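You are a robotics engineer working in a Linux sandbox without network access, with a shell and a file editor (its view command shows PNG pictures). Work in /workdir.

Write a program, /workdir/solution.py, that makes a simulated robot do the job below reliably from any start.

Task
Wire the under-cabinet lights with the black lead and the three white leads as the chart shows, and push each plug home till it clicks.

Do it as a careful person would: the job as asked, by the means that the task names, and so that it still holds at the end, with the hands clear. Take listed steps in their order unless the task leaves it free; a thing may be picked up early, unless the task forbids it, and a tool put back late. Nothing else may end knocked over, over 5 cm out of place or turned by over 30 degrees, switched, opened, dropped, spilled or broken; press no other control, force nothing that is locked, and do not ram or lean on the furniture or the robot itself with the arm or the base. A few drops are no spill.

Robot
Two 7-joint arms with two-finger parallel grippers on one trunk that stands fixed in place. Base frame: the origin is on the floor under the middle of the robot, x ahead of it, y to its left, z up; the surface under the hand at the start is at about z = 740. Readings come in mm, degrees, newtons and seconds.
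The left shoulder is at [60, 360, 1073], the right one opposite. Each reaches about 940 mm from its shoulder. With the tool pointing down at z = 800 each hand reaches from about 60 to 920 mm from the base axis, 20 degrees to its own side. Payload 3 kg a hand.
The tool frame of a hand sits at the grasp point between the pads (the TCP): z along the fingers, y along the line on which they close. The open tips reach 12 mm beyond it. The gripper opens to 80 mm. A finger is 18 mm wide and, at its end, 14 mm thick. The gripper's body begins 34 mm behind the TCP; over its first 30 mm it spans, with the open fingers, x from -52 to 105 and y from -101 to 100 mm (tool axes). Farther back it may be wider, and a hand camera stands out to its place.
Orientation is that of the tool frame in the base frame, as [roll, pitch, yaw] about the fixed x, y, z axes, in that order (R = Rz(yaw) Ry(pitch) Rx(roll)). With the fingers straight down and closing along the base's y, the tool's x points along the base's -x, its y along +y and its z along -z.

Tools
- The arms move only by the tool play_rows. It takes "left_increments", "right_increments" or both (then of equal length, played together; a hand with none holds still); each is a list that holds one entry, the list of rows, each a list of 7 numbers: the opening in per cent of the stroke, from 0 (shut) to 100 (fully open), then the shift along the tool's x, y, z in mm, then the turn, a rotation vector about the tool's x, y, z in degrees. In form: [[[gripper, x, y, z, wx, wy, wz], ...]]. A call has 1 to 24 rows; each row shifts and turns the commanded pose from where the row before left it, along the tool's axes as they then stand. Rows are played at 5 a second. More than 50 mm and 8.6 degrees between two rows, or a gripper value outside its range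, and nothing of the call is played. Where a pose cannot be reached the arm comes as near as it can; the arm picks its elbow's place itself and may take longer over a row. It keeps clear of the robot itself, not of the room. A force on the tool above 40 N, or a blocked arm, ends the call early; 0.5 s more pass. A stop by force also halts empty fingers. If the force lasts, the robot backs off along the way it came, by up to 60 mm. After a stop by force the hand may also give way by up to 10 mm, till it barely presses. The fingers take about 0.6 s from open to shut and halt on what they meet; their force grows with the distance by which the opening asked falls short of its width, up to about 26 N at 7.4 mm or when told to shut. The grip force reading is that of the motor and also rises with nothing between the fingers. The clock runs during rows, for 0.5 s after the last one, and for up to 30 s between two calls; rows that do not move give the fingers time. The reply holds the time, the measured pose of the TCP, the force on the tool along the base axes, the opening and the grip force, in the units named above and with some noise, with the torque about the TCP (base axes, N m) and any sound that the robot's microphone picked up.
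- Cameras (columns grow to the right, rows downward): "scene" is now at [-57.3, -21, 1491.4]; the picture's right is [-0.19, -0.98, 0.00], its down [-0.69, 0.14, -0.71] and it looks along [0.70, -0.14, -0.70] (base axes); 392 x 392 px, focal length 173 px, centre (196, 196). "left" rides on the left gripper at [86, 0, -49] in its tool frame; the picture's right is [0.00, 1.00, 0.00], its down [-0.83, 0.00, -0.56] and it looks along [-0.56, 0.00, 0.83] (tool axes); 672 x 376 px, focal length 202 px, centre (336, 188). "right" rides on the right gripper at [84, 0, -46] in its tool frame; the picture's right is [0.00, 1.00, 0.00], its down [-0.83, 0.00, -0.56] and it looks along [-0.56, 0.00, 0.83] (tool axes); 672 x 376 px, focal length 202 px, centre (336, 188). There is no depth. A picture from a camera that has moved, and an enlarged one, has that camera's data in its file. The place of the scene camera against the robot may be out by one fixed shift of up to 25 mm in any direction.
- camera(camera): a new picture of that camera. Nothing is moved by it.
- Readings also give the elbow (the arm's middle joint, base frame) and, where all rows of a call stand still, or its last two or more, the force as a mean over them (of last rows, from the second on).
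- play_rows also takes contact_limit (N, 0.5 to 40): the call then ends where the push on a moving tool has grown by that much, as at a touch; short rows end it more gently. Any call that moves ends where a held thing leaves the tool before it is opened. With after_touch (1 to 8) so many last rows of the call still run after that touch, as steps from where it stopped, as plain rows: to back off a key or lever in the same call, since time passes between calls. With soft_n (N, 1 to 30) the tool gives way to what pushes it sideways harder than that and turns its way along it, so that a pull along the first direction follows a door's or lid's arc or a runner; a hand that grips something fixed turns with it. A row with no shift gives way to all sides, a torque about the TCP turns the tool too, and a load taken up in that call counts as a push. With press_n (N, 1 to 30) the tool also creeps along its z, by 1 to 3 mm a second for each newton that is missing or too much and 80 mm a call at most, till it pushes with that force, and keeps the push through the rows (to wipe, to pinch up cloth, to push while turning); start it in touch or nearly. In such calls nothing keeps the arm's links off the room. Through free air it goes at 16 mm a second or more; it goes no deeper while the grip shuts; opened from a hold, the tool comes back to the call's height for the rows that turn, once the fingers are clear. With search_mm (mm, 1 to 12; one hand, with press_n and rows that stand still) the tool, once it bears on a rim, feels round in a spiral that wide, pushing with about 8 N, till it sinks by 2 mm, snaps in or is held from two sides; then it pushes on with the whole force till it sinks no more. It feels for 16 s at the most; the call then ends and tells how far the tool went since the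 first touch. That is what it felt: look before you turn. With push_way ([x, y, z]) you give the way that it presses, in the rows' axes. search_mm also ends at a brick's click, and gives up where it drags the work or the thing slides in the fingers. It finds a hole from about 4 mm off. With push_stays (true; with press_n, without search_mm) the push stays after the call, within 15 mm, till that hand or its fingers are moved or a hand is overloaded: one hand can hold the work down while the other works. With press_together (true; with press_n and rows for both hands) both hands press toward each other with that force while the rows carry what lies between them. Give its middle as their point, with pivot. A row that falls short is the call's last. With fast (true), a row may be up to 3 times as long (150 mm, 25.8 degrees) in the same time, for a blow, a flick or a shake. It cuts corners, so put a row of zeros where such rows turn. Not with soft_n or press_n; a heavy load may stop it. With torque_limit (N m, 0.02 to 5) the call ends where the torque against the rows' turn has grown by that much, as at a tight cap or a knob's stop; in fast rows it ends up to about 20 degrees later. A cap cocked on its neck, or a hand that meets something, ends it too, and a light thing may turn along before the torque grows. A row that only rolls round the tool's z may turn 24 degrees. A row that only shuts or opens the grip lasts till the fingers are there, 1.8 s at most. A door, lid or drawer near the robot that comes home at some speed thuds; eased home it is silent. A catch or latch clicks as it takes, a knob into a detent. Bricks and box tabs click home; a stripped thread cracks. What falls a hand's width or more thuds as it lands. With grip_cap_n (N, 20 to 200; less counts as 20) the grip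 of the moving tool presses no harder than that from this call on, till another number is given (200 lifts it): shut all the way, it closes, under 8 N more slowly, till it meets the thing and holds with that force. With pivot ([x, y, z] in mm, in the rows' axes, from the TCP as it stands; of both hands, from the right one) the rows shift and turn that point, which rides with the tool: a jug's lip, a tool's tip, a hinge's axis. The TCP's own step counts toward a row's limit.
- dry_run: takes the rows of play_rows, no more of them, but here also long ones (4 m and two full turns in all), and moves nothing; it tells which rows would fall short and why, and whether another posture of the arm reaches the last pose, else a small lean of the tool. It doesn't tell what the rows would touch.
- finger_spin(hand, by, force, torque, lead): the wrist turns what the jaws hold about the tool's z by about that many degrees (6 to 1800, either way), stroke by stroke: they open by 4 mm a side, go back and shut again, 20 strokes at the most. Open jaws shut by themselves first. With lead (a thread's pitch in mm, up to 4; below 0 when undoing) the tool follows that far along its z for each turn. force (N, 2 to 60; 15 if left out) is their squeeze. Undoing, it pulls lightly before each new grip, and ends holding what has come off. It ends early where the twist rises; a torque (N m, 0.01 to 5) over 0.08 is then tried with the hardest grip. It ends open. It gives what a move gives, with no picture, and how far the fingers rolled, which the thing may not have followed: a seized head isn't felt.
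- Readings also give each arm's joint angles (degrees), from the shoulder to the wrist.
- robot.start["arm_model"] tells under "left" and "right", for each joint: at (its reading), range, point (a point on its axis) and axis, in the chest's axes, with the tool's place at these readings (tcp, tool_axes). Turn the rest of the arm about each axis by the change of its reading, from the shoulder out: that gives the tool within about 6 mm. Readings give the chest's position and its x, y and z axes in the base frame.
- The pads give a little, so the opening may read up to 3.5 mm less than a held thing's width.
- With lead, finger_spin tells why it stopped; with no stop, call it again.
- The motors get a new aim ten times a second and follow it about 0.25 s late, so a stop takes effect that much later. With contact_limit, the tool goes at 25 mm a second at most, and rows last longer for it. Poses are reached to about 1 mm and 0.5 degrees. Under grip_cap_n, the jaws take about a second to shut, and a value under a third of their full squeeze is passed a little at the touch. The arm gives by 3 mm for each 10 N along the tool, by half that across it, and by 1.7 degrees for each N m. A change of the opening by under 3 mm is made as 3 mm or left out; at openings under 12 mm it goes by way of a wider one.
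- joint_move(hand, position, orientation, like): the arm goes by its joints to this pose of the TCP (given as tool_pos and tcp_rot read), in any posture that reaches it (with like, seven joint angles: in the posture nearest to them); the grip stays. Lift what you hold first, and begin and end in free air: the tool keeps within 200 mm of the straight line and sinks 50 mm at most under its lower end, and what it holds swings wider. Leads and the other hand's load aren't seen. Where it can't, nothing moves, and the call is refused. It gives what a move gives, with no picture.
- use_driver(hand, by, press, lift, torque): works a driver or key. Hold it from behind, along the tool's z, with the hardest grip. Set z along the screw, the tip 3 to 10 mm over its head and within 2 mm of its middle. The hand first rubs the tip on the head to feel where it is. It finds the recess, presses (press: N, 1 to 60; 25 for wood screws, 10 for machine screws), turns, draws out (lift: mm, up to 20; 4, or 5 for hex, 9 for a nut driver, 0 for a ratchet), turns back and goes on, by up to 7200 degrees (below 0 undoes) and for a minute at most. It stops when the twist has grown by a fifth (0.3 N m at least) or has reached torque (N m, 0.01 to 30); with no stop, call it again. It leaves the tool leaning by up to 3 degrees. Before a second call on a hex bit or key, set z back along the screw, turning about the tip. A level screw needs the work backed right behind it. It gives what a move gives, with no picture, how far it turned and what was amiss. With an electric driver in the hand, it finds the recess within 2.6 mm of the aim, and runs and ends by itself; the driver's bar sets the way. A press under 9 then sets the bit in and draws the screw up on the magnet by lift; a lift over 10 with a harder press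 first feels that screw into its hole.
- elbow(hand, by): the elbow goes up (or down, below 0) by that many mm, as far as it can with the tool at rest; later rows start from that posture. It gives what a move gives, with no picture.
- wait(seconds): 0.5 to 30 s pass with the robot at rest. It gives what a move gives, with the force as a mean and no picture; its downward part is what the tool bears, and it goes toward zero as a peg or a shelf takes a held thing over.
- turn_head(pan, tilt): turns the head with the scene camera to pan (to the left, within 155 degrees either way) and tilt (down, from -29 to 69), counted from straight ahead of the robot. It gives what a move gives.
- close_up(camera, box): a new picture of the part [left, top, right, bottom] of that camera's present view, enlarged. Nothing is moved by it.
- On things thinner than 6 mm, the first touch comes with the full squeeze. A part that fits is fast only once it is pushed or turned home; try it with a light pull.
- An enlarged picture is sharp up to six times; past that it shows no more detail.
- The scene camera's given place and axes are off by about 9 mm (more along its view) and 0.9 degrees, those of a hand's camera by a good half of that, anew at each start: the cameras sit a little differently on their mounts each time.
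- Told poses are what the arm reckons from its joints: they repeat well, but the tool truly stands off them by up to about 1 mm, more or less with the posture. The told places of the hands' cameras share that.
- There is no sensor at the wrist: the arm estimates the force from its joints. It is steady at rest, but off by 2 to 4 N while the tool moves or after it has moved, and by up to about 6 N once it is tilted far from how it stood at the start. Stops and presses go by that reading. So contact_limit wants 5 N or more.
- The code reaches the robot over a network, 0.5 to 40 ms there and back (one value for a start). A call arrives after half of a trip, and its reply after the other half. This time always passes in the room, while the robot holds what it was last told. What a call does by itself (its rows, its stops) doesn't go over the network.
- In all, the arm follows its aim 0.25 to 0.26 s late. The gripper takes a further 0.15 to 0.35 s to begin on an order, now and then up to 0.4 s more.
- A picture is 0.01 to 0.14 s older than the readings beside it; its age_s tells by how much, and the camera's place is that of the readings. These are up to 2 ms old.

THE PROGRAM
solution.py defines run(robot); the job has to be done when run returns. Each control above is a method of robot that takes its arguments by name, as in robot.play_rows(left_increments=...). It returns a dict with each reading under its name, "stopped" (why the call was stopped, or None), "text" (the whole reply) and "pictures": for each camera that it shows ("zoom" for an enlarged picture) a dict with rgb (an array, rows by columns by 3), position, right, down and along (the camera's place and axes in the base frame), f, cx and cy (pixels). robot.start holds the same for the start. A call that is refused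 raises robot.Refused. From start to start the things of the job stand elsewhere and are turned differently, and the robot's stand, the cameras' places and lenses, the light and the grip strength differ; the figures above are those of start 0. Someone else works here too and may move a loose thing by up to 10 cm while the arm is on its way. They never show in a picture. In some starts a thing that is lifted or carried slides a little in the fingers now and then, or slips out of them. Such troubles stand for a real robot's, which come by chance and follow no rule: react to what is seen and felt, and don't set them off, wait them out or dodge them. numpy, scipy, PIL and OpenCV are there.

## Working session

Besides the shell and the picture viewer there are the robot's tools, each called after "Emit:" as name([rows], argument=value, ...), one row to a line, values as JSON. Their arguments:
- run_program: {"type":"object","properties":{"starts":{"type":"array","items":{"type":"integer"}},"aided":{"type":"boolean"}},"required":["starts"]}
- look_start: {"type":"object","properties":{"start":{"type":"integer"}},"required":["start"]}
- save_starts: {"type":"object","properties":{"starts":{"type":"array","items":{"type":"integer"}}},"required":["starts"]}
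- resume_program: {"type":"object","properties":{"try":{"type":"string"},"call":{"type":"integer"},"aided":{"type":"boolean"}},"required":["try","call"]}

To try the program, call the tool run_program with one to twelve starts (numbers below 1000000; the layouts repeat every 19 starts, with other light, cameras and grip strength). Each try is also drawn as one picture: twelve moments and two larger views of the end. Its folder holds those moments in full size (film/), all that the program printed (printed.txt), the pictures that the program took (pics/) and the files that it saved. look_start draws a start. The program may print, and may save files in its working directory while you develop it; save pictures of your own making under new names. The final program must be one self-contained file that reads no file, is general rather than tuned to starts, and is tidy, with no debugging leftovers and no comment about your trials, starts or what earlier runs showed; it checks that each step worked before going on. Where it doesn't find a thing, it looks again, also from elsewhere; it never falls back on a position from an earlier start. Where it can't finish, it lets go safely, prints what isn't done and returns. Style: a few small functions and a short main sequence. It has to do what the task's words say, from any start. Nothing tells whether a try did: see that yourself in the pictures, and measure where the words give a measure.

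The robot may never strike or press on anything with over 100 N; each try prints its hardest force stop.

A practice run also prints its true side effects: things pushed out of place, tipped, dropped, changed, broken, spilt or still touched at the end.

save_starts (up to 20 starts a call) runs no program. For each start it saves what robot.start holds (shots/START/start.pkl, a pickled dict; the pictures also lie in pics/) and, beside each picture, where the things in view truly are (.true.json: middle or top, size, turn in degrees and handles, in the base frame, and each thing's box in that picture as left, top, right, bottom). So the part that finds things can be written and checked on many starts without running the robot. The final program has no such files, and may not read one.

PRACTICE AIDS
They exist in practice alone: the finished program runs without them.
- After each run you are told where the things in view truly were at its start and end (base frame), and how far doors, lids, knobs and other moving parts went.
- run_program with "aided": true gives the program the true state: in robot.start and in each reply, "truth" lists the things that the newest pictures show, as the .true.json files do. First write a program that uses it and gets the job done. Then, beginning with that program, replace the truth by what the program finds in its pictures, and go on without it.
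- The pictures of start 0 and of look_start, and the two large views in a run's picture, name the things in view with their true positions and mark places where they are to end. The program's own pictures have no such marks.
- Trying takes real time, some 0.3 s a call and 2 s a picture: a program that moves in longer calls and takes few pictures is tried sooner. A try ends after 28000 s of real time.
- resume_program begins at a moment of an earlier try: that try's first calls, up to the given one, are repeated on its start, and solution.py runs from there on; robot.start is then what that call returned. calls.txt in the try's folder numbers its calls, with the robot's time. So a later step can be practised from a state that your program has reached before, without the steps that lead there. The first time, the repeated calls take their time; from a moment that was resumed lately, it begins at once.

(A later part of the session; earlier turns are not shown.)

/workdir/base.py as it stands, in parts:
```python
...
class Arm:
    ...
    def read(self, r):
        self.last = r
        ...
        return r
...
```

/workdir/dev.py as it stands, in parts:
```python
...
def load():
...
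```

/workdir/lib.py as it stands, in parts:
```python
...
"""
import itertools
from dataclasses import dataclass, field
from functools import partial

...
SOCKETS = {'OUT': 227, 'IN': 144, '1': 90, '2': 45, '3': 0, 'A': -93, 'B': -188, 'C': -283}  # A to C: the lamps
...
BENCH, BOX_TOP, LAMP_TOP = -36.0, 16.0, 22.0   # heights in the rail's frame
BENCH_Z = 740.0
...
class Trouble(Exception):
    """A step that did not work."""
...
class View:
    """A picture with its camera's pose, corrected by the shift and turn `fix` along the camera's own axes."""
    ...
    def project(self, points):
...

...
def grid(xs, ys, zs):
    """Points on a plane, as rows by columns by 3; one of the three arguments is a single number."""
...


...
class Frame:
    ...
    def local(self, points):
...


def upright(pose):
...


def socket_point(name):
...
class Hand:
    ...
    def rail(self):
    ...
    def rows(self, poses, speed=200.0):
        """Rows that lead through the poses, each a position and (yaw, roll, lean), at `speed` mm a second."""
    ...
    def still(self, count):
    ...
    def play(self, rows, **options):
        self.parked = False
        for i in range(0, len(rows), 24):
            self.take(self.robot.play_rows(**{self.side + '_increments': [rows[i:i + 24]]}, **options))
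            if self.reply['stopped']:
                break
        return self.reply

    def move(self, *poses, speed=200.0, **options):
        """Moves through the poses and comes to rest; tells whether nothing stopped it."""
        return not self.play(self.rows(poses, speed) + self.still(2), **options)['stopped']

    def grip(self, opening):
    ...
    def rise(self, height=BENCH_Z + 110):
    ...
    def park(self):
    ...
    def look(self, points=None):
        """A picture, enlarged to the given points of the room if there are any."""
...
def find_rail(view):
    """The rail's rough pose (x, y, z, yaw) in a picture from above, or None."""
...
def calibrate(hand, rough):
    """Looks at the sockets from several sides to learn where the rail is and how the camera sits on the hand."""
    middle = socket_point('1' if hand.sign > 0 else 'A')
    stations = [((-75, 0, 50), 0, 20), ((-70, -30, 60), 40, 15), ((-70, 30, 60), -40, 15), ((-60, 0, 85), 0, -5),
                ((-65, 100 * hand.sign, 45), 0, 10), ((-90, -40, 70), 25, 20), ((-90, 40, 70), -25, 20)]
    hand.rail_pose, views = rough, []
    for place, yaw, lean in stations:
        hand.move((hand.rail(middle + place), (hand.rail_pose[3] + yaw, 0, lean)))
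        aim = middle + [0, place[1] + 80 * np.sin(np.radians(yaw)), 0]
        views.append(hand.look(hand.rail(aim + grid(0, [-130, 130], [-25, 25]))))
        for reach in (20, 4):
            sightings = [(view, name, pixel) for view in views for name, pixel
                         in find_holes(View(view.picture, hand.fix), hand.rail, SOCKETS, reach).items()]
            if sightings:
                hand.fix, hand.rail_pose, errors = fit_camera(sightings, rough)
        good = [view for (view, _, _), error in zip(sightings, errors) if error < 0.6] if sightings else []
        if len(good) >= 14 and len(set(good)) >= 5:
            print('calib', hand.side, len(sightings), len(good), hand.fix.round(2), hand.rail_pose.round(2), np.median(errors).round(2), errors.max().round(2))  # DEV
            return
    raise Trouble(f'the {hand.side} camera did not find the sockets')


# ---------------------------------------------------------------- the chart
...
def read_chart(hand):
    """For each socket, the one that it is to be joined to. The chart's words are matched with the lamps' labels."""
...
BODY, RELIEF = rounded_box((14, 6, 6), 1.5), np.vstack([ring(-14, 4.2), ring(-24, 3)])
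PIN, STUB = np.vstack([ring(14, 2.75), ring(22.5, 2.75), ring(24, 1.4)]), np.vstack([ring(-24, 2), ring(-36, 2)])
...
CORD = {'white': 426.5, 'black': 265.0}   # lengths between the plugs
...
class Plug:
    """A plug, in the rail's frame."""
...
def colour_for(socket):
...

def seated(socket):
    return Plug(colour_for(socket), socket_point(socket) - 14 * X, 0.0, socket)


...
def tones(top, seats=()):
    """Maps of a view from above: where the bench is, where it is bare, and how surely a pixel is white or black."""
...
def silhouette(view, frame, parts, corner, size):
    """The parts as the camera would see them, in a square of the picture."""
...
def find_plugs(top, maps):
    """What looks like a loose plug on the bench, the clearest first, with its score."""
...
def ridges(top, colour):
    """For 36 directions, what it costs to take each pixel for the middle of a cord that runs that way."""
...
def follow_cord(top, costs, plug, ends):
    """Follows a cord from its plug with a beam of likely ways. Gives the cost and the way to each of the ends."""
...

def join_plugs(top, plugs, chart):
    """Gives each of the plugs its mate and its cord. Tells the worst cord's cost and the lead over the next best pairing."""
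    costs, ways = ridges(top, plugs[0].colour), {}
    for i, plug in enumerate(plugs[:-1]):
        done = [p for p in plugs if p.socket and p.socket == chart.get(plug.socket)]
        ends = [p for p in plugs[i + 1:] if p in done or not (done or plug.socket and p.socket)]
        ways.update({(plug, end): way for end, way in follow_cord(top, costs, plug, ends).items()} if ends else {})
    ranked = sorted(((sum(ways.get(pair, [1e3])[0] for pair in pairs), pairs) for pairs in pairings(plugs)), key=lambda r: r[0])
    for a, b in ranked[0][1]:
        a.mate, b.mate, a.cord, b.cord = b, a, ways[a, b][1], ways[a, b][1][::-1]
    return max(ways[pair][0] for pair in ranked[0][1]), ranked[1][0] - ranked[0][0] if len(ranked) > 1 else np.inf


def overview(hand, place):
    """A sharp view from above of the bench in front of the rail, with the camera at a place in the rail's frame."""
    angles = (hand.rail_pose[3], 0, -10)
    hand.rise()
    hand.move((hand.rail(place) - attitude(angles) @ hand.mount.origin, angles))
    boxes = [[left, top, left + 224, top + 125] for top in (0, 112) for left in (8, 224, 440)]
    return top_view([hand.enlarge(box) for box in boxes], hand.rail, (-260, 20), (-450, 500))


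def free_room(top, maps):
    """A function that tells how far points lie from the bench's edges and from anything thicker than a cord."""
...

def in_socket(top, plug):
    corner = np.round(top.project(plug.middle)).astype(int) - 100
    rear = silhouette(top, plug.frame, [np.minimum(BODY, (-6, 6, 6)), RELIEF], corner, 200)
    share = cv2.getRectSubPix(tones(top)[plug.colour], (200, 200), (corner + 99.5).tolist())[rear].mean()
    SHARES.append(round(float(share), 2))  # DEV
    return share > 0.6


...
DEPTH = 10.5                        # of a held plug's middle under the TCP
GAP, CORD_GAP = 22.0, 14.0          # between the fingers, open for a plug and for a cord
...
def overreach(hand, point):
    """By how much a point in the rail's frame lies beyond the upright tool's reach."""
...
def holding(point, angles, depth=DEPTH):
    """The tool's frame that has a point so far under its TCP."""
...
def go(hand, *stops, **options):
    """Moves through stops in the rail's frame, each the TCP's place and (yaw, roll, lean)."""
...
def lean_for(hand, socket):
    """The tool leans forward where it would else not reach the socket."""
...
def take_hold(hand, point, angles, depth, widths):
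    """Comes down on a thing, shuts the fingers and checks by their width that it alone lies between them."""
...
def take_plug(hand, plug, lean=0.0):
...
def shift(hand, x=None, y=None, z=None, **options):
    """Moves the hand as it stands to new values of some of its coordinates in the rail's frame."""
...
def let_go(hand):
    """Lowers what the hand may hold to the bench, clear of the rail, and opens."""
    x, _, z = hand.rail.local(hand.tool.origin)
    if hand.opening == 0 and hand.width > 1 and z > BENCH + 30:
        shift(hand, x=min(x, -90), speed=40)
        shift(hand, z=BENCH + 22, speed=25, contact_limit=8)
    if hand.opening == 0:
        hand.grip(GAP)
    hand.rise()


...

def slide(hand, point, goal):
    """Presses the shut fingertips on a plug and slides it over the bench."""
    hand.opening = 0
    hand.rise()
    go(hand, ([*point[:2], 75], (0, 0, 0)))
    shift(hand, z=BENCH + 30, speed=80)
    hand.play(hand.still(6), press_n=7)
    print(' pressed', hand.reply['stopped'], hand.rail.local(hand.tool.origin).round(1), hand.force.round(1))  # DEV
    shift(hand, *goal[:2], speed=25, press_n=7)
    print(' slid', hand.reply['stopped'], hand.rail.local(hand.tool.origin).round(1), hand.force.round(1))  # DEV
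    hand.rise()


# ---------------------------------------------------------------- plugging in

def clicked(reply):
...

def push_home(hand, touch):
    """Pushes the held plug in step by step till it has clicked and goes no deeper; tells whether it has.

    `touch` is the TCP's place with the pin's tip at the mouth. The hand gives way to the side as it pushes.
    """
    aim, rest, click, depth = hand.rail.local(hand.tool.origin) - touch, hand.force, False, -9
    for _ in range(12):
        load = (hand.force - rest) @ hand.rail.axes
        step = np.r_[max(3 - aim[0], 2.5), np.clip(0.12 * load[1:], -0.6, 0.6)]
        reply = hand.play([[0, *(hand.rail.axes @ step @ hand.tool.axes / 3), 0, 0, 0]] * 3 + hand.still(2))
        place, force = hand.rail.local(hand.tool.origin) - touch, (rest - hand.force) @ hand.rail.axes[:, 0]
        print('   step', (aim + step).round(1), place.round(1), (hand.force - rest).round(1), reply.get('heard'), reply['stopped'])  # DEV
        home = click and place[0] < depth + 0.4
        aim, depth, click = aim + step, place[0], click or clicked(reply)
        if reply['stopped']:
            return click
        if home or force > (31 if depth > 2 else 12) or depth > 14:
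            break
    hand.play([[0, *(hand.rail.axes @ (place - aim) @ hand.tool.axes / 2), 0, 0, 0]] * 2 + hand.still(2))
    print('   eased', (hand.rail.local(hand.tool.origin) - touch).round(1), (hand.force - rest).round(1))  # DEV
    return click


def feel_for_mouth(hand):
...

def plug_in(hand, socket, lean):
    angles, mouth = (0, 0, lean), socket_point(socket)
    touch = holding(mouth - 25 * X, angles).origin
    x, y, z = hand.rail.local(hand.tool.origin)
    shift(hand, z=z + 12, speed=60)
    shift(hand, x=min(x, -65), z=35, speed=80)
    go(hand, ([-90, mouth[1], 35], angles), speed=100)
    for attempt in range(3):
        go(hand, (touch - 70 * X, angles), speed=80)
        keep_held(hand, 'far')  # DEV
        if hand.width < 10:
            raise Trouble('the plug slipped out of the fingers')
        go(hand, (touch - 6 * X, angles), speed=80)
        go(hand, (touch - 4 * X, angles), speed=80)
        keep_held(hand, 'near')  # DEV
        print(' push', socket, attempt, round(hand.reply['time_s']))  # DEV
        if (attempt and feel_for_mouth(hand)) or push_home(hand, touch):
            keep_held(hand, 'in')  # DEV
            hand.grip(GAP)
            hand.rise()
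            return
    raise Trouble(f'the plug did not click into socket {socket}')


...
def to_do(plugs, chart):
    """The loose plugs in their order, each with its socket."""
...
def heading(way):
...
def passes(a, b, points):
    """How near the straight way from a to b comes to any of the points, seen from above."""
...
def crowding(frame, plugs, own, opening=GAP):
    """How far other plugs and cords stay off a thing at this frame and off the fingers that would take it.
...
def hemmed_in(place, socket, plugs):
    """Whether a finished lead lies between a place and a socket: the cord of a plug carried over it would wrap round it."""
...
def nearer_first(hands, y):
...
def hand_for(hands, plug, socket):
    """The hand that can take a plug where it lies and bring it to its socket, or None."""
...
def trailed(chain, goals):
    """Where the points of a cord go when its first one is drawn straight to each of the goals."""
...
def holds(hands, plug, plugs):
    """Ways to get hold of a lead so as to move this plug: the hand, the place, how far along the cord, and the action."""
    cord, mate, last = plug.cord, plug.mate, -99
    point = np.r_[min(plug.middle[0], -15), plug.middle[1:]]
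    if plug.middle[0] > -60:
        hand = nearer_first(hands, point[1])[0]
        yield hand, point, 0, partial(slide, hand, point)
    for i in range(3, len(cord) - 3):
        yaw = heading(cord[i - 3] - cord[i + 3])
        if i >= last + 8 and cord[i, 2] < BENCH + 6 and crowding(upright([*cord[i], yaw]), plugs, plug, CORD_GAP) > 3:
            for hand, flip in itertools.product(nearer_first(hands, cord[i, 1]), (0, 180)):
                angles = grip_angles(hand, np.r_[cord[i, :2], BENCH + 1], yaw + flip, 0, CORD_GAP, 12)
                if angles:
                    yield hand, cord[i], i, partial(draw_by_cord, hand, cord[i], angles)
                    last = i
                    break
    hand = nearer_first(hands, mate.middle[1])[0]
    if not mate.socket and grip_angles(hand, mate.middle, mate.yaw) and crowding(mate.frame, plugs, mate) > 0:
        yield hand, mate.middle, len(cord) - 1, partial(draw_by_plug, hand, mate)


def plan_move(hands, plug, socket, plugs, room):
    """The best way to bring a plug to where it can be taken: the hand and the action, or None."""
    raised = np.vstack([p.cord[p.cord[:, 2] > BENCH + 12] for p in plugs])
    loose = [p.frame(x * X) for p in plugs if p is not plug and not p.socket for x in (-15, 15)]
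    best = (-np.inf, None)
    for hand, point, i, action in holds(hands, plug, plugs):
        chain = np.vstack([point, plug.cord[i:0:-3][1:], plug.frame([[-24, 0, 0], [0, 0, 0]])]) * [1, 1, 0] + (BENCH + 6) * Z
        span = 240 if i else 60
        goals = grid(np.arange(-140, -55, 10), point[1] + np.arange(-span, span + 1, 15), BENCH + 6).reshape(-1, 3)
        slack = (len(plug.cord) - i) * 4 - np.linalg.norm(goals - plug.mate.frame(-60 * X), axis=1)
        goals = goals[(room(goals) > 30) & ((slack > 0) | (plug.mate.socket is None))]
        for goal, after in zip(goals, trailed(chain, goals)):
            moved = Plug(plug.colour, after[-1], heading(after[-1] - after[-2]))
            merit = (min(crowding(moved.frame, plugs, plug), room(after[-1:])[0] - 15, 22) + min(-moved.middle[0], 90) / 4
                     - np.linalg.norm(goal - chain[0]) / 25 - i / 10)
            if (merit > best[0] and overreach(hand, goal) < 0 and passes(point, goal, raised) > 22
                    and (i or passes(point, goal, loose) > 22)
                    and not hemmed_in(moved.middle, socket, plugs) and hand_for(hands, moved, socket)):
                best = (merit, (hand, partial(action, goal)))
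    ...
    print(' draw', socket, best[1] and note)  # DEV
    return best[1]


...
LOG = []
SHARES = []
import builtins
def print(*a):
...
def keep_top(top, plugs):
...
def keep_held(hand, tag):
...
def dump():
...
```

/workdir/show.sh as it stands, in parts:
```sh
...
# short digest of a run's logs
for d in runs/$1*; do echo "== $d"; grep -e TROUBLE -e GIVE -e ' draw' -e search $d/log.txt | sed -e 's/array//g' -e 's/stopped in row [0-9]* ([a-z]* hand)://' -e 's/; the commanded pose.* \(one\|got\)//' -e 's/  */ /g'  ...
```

View /workdir/v/a.png

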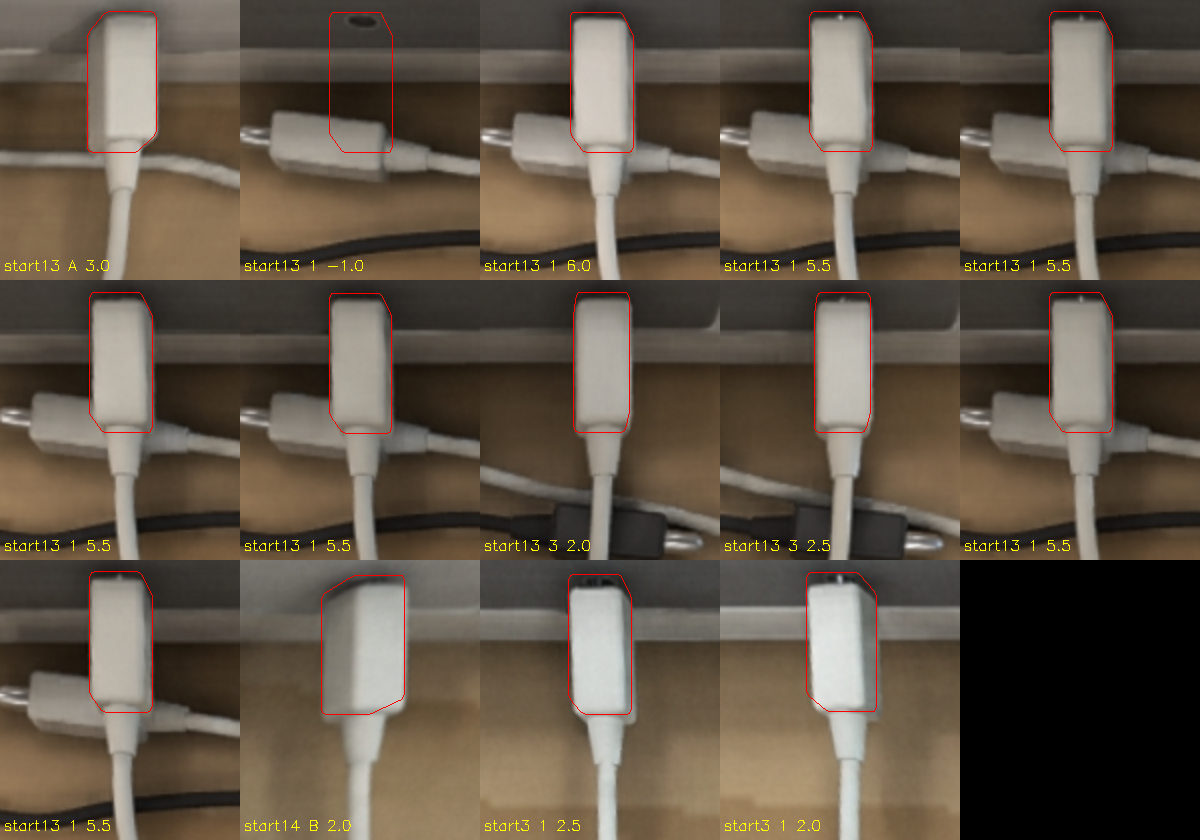

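```bash
cd /workdir && cp -r src src_v12 && python3 - <<'E'
import re
def sub(f,a,b):
    s=open(f).read(); assert s.count(a)==1,(f,a,s.count(a)); open(f,'w').write(s.replace(a,b))
def between(f,a,b,new):
    s=open(f).read(); i=s.index(a); j=s.index(b,i) if b else len(s); open(f,'w').write(s[:i]+new+s[j:])

sub('src/a_head.py','import itertools\n','import itertools\nfrom contextlib import suppress\n')
sub('src/c_hand.py','''        """Moves through the poses and comes to rest; tells whether nothing stopped it."""
        return not self.play(self.rows(poses, speed) + self.still(2), **options)['stopped']
''','''        """Moves through the poses and comes to rest. A move that may touch tells whether nothing stopped it."""
        stopped = self.play(self.rows(poses, speed) + self.still(2), **options)['stopped']
        if stopped and not options:
            raise Trouble(stopped)
        return not stopped
''')
sub('src/c_hand.py','''            if self.reply['stopped']:
                break
''','''            if self.reply['stopped']:
                print('  STOP', self.side, options, self.reply['stopped'][:150], self.tool.origin.round())  # DEV
                break
''')
sub('src/d_rail.py','''            return
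    raise Trouble(f'the {hand.side} camera did not find the sockets')
''','''            return True
    return False


def locate_rail(left, right):
    """Finds the rail and calibrates both hands' cameras on it."""
    right.park()
    for place in ([640, 0, 1030], [600, 100, 1090], [600, -80, 1060]):
        left.rise()
        left.move((place, (0, 0, -10)))
        rough = find_rail(left.look())
        if rough is not None and calibrate(left, rough):
            left.park()
            if calibrate(right, left.rail_pose):
                return
            right.park()
    raise Trouble('the row of sockets was not found')
''')
between('src/e_leads.py','def join_plugs','def overview','''def strangeness(a, b, before):
    """How far two plugs lie from the ends of any lead that was seen before."""
    return min((sum(min(np.linalg.norm(p.middle - q.middle), 60) for p, q in ((a, old), (b, old.mate))) / 4
                for old in before if old.colour == a.colour), default=0)


def join_plugs(top, plugs, chart, before):
    """Gives each of the plugs its mate and its cord, and tells how much doubt there is: none at zero."""
    costs, ways = ridges(top, plugs[0].colour), {}
    for i, plug in enumerate(plugs[:-1]):
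        done = [p for p in plugs if p.socket and p.socket == chart.get(plug.socket)]
        ends = [p for p in plugs[i + 1:] if p in done or not (done or plug.socket and p.socket)]
        ways.update({(plug, end): way for end, way in follow_cord(top, costs, plug, ends).items()} if ends else {})
    ranked = sorted(((sum(ways[pair][0] + strangeness(*pair, before) for pair in pairs), pairs)
                     for pairs in pairings(plugs) if all(pair in ways for pair in pairs)), key=lambda r: r[0])
    if not ranked:
        return np.inf
    (total, pairs), runner_up = ranked[0], ranked[1][0] if len(ranked) > 1 else np.inf
    for a, b in pairs:
        a.mate, b.mate, a.cord, b.cord = b, a, ways[a, b][1], ways[a, b][1][::-1]
    print('  join', plugs[0].colour, [round(float(ways[pair][0])) for pair in pairs], [round(strangeness(*pair, before)) for pair in pairs], np.round(runner_up - total))  # DEV
    return max(max(ways[pair][0] for pair in pairs) - 40, 12 - (runner_up - total), 0)


''')
between('src/e_leads.py','def in_socket',None,'''def in_socket(top, maps, socket):
    """The plug that sits in a socket, as deep as the picture shows it, or None."""
    corner, fits = np.round(top.project(seated(socket).middle)).astype(int) - 100, []
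    own, bench = (cv2.getRectSubPix(np.float32(maps[k]), (200, 200), (corner + 99.5).tolist()) for k in (colour_for(socket), 'bench'))
    for out, side in itertools.product(np.arange(-2, 12, 0.5), (-1, 0, 1)):
        frame = upright([*seated(socket, out).middle + side * Y, 0])
        shares = own[silhouette(top, frame, [BODY, RELIEF, STUB], corner, 200) & (bench > 0)]
        fits.append(((shares - 0.5).sum(), shares.mean(), out))
    _, share, out = max(fits)
    return seated(socket, out) if share > 0.65 else None


def find_leads(top, chart, before):
    """How much doubt a view leaves, all plugs with their mates and cords, and the free room."""
    maps = tones(top)
    seats = [plug for plug in (in_socket(top, maps, socket) for socket in SOCKETS) if plug]
    maps, plugs, doubt = tones(top, seats), [], 0
    found = find_plugs(top, maps)
    for colour in CORD:
        group = [plug for plug in seats if plug.colour == colour]
        missing = sum(colour_for(socket) == colour for socket in SOCKETS) - len(group)
        loose = [f for f in found if f[1].colour == colour][:missing]
        group += [plug for _, plug in loose]
        print(' survey', colour, [(p.socket, float(-14 - p.middle[0])) for p in group if p.socket], [round(float(s), 2) for s, _ in loose])  # DEV
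        doubt += join_plugs(top, group, chart, before) if len(loose) == missing else np.inf
        plugs += group
    keep_top(top, plugs)  # DEV
    return doubt, plugs, free_room(top, maps)


def survey(hand, chart, before):
    """The plugs and the free room. Looks again from elsewhere while there is a doubt, and takes the clearest view."""
    results = []
    for place in ([-130, 20, 300], [-110, 120 * hand.sign, 330], [-150, -60 * hand.sign, 330]):
        results.append(find_leads(overview(hand, place), chart, before))
        if results[-1][0] == 0:
            break
        print('DOUBT', results[-1][0])  # DEV
    doubt, plugs, room = min(results, key=lambda result: result[0])
    if doubt == np.inf:
        raise Trouble('not all plugs are to be seen')
    return plugs, room
''')
sub('src/e_leads.py','''def seated(socket):
    return Plug(colour_for(socket), socket_point(socket) - 14 * X, 0.0, socket)''','''def seated(socket, out=0.0):
    """A plug in a socket that stands out by so much from its place when home."""
    return Plug(colour_for(socket), socket_point(socket) - (14 + out) * X, 0.0, socket)''')

between('src/f_work.py','def slide','# ---------------------------------------------------------------- plugging in','''def roll_out(hand, plug):
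    """Rolls a plug that lies too near the rail for a grip away from it, under the shut fingertips."""
    x, y = min(plug.middle[0] + 3, -14), plug.middle[1]
    hand.opening = 0
    hand.rise()
    go(hand, ([x, y, 75], (0, 0, 0)))
    shift(hand, z=BENCH + 30, speed=80)
    hand.play(hand.still(6), press_n=5)
    print(' pressed', hand.reply['stopped'], hand.rail.local(hand.tool.origin).round(1), hand.force.round(1))  # DEV
    shift(hand, x=x - 30, speed=7, press_n=5)
    print(' rolled', hand.reply['stopped'], hand.rail.local(hand.tool.origin).round(1), hand.force.round(1))  # DEV
    hand.rise()


''')
between('src/f_work.py','def plug_in',None,'''def touching(socket, lean):
    """The TCP's place when the pin of the held plug is at a socket's mouth."""
    return holding(socket_point(socket) - 25 * X, (0, 0, lean)).origin


def carry(hand, socket, lean):
    """Lifts the held plug over the other leads and brings it in front of its socket."""
    x, _, z = hand.rail.local(hand.tool.origin)
    shift(hand, z=z + 12, speed=60)
    if not (shift(hand, x=min(x, -65), z=35, speed=25, contact_limit=15)
            and go(hand, ([-90, SOCKETS[socket], 35], (0, 0, lean)), speed=25, contact_limit=15)):
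        raise Trouble('the lead was caught or slipped on the way')


def plug_in(hand, socket, lean):
    touch, angles = touching(socket, lean), (0, 0, lean)
    for attempt in range(3):
        go(hand, (touch - 70 * X, angles), speed=80)
        keep_held(hand, 'far')  # DEV
        if hand.width < 10:
            raise Trouble('the plug slipped out of the fingers')
        go(hand, (touch - 6 * X, angles), speed=80)
        go(hand, (touch - 4 * X, angles), speed=80)
        print(' push', socket, attempt, round(hand.reply['time_s']))  # DEV
        if attempt and feel_for_mouth(hand):
            return push_home(hand, touch, click=True)
        if push_home(hand, touch):
            return True
    raise Trouble(f'the plug did not click into socket {socket}')


def connect(hand, plug, socket, home):
    lean = lean_for(hand, socket)
    take_plug(hand, plug, lean)
    carry(hand, socket, lean)
    plug_in(hand, socket, lean)
    plug.middle = seated(socket).middle
    home.add(socket)
    hand.grip(GAP)
    hand.rise()


def press_again(hand, plug, home):
    """Takes hold of a plug that is only partly in its socket and pushes it home."""
    lean = lean_for(hand, plug.socket)
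    hand.opening = GAP
    hand.rise()
    go(hand, ([*plug.middle[:2], 75], (0, 0, lean)))
    take_hold(hand, plug.middle - 2 * X, (0, 0, lean), DEPTH, (10, 13))
    if push_home(hand, touching(plug.socket, lean)):
        home.add(plug.socket)
    hand.grip(GAP)
    hand.rise()


''')
sub('src/f_work.py','def push_home(hand, touch):','def push_home(hand, touch, click=False):')
sub('src/f_work.py','''aim, rest, click, depth = hand.rail.local(hand.tool.origin) - touch, hand.force, False, -9''','''aim, rest, depth = hand.rail.local(hand.tool.origin) - touch, hand.force, -9''')

sub('src/g_plan.py','''    point = np.r_[min(plug.middle[0], -15), plug.middle[1:]]
    if plug.middle[0] > -60:
        hand = nearer_first(hands, point[1])[0]
        yield hand, point, 0, partial(slide, hand, point)
''','')
between('src/g_plan.py','def plan_move',None,'''def tries(tried, place):
    """How often a step has begun at this place before: whatever still lies there did not yield to it."""
    return sum(np.linalg.norm(place - old) < 6 for old in tried)


def plan_move(hands, plug, socket, plugs, room, tried):
    """The best step that draws a plug to where it can be taken, or None."""
    raised = np.vstack([p.cord[p.cord[:, 2] > BENCH + 12] for p in plugs])
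    best = (-np.inf, None)
    for hand, point, i, action in holds(hands, plug, plugs):
        chain = np.vstack([point, plug.cord[i:0:-3][1:], plug.frame([[-24, 0, 0], [0, 0, 0]])]) * [1, 1, 0] + (BENCH + 6) * Z
        goals = grid(np.arange(-140, -55, 10), point[1] + np.arange(-240, 241, 15), BENCH + 6).reshape(-1, 3)
        slack = (len(plug.cord) - i) * 4 - np.linalg.norm(goals - plug.mate.frame(-60 * X), axis=1)
        goals = goals[(room(goals) > 30) & ((slack > 0) | (plug.mate.socket is None))]
        effort = i / 10 + 15 * tries(tried, point)
        for goal, after in zip(goals, trailed(chain, goals)):
            moved = Plug(plug.colour, after[-1], heading(after[-1] - after[-2]))
            merit = (min(crowding(moved.frame, plugs, plug), room(after[-1:])[0] - 15, 22) + min(-moved.middle[0], 90) / 4
                     - np.linalg.norm(goal - chain[0]) / 25 - effort)
            if (merit > best[0] and overreach(hand, goal) < 0 and passes(point, goal, raised) > 22
                    and not hemmed_in(moved.middle, socket, plugs) and hand_for(hands, moved, socket)):
                best = (merit, (hand, point, partial(action, goal)))
                note = (action.func.__name__, hand.side, i, point[:2].round(), goal[:2].round(), moved.middle[:2].round(), round(moved.yaw), round(merit))  # DEV
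    print(' draw', socket, best[1] and note)  # DEV
    return best[1]


def next_step(hands, plugs, room, chart, home, tried):
    """The hand that works next, where it begins and what it does; None when nothing is left to try."""
    jobs = to_do(plugs, chart)
    for plug in plugs:
        hand, count = nearer_first(hands, plug.middle[1])[0], tries(tried, plug.middle)
        stands_out = not jobs and plug.middle[0] < -16.4 and count == 0
        if plug.socket and (stands_out or plug.socket not in home and count < 2):
            print('PRESS', plug.socket, plug.middle)  # DEV
            return hand, plug.middle, partial(press_again, hand, plug, home)
    if not jobs:
        return None
    for plug, socket in jobs:
        if plug.colour == jobs[0][0].colour and plug.middle[0] > -45 and not hand_for(hands, plug, socket):
            hand = nearer_first(hands, plug.middle[1])[0]
            print(' draw ROLL', socket, plug.middle[:2].round(), tries(tried, plug.middle))  # DEV
            step = tries(tried, plug.middle) % 2 and plan_move(hands, plug, socket, plugs, room, tried)
            return step or (hand, plug.middle, partial(roll_out, hand, plug))
    plug, socket = jobs[0]
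    hand = hand_for(hands, plug, socket)
    free = hand and crowding(plug.frame, plugs, plug) > 0 and not hemmed_in(plug.middle, socket, plugs)
    print(' option', socket, hand and hand.side, plug.middle[:2].round(), round(plug.yaw), round(crowding(plug.frame, plugs, plug)), free and 'free')  # DEV
    step = None if free and tries(tried, plug.middle) < 2 else plan_move(hands, plug, socket, plugs, room, tried)
    if not (step or hand):
        raise Trouble(f'the plug for socket {socket} cannot be reached')
    return step or (hand, plug.middle, partial(connect, hand, plug, socket, home))


''')
open('src/y_main.py','w').write('''# ---------------------------------------------------------------- the job

def wire(robot, hands, chart, home):
    """Looks, takes one step and looks again till all is done. `home` holds the sockets whose plugs have clicked."""
    hand, plugs, tried = hands[1], [], []
    for _ in range(30):
        plugs, room = survey(hand, chart, plugs)
        home &= {plug.socket for plug in plugs}
        step = next_step(hands, plugs, room, chart, home, tried)
        if step is None:
            return
        hand, place, action = step
        tried.append(place)
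        hands[hand is hands[0]].park()
        try:
            action()
        except (Trouble, robot.Refused) as trouble:
            print('TROUBLE', trouble)  # DEV
            print('Trying again:', trouble)
            let_go(hand)


def run(robot):
    hands, home = [Hand(robot, 'left'), Hand(robot, 'right')], set()
    try:
        locate_rail(*hands)
        wire(robot, hands, read_chart(hands[1]), home)
    except (Trouble, robot.Refused) as trouble:
        print('GIVE UP', trouble)  # DEV
        print('Stopped:', trouble)
    finally:  # DEV
        dump()  # DEV
    for hand in hands:
        with suppress(Trouble, robot.Refused):
            let_go(hand)
            hand.park()
    left = [socket for socket in SOCKETS if socket not in home]
    print('Not done: no plug has clicked into ' + ', '.join(left) if left else 'All eight plugs have clicked home.')
    builtins.print('left', left)  # DEV
''')
sub('src/f_work.py','''    x, _, z = hand.rail.local(hand.tool.origin)
    if hand.opening == 0 and hand.width > 1 and z > BENCH + 30:
        shift(hand, x=min(x, -90), speed=40)
''','''    if hand.opening == 0 and hand.width > 1 and hand.tool.origin[2] > BENCH_Z + 30:
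        shift(hand, x=min(hand.rail.local(hand.tool.origin)[0], -90), speed=25, contact_limit=20)
''')
sub('src/x_debug.py','SHARES = []\n','')
E
cat > t3.py <<'E'
# offline: replay saved overviews through the planner
from dev import *
import lib
lib.print=builtins.print
class H:
    def __init__(s,side,pose): s.side=side; s.sign=1 if side=='left' else -1; s.rail_pose=np.array(pose); s.rail=upright(pose)
def tops(run):
    L=pickle.load(open(f'runs/{run}/log.pkl','rb'))
    out=[]
    for l in L:
        if l[0].startswith('top'):
            p=dict(l[1]); p['rgb']=cv2.imdecode(p['rgb'],1).astype('f4'); p['shown']=np.unpackbits(p['shown'])[:p['rgb'].shape[0]*p['rgb'].shape[1]].reshape(p['rgb'].shape[:2])>0
            out.append((l[0],View(p),set(l[2])))
    pose=[l[6] for l in L if l[0]=='held']
    return out,(pose[0] if pose else [745,-32,776,0])
chart = {'OUT': 'IN', '1': 'B', '2': 'C', '3': 'A'}
chart.update({b: a for a, b in chart.items()})
if __name__=='__main__':
  for arg in sys.argv[1:]:
    run,ks=arg.split(':'); T,pose=tops(run); plugs=[]
    for k in ks.split(','):
        name,top,seats=T[int(k)]
        builtins.print('==',run,k,sorted(seats))
        lib.keep_top=lambda *a:None
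        hands=[H('left',pose),H('right',pose)]
        try:
            t=time.time(); doubt,plugs,room=find_leads(top,chart,plugs); t1=time.time()
            step=next_step(hands,plugs,room,chart,set(seats),[])
            if step and step[2].func is connect: step[2].args[1].middle=seated(step[2].args[2]).middle
            builtins.print('doubt',doubt,round(t1-t),round(time.time()-t1))
        except Trouble as e: builtins.print(e)
E
sed -i 's/-e search/-e search -e DOUBT -e PRESS -e STOP/' show.sh
./build.sh; python3 t3.py 012_start14:0,1,2,3 012_start4:-1
```

```text
== 012_start14 0 []
 survey white [] [0.88, 0.88, 0.87, 0.81, 0.79, 0.75]
  join white [2, 1, 2] [0, 0, 0] 47.0
 survey black [] [0.8, 0.75]
  join black [1] [0] inf
 draw ROLL A [ -11. -166.] 0
doubt 0 10 0
== 012_start14 1 []
 survey white [] [0.89, 0.89, 0.88, 0.87, 0.83, 0.82]
  join white [1, 2, 2] [0, 11, 8] 46.0
 survey black [] [0.81, 0.75]
  join black [1] [0] inf
 option A right [ -34. -157.] -62 39 free
doubt 0 11 0
== 012_start14 2 ['A']
 survey white [('A', -0.5)] [0.89, 0.88, 0.87, 0.85, 0.85]
  join white [6, 2, 2] [1, 0, 2] 65.0
 survey black [] [0.8, 0.75]
  join black [1] [0] inf
 option B right [-117. -250.] -82 9 free
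doubt 0 9 0
== 012_start14 3 ['A', 'B']
 survey white [('A', -0.5), ('B', -1.0)] [0.9, 0.89, 0.89, 0.87]
  join white [5, 3, 3] [0, 2, 0] 11.0
 survey black [] [0.81, 0.75]
  join black [1] [0] inf
 option C right [ -73. -253.] -74 33 free
doubt 1.0616621460241102 11 0
== 012_start4 -1 ['1', '2', '3', 'A', 'B', 'C', 'IN', 'OUT']
 survey white [('1', -0.5), ('2', -1.0), ('3', -1.5), ('A', -1.5), ('B', -1.0), ('C', -1.5)] []
  join white [4, 4, 5] [0, 0, 0] inf
 survey black [('OUT', -0.5), ('IN', -1.5)] []
  join black [3] [0] inf
doubt 0 12 0
```

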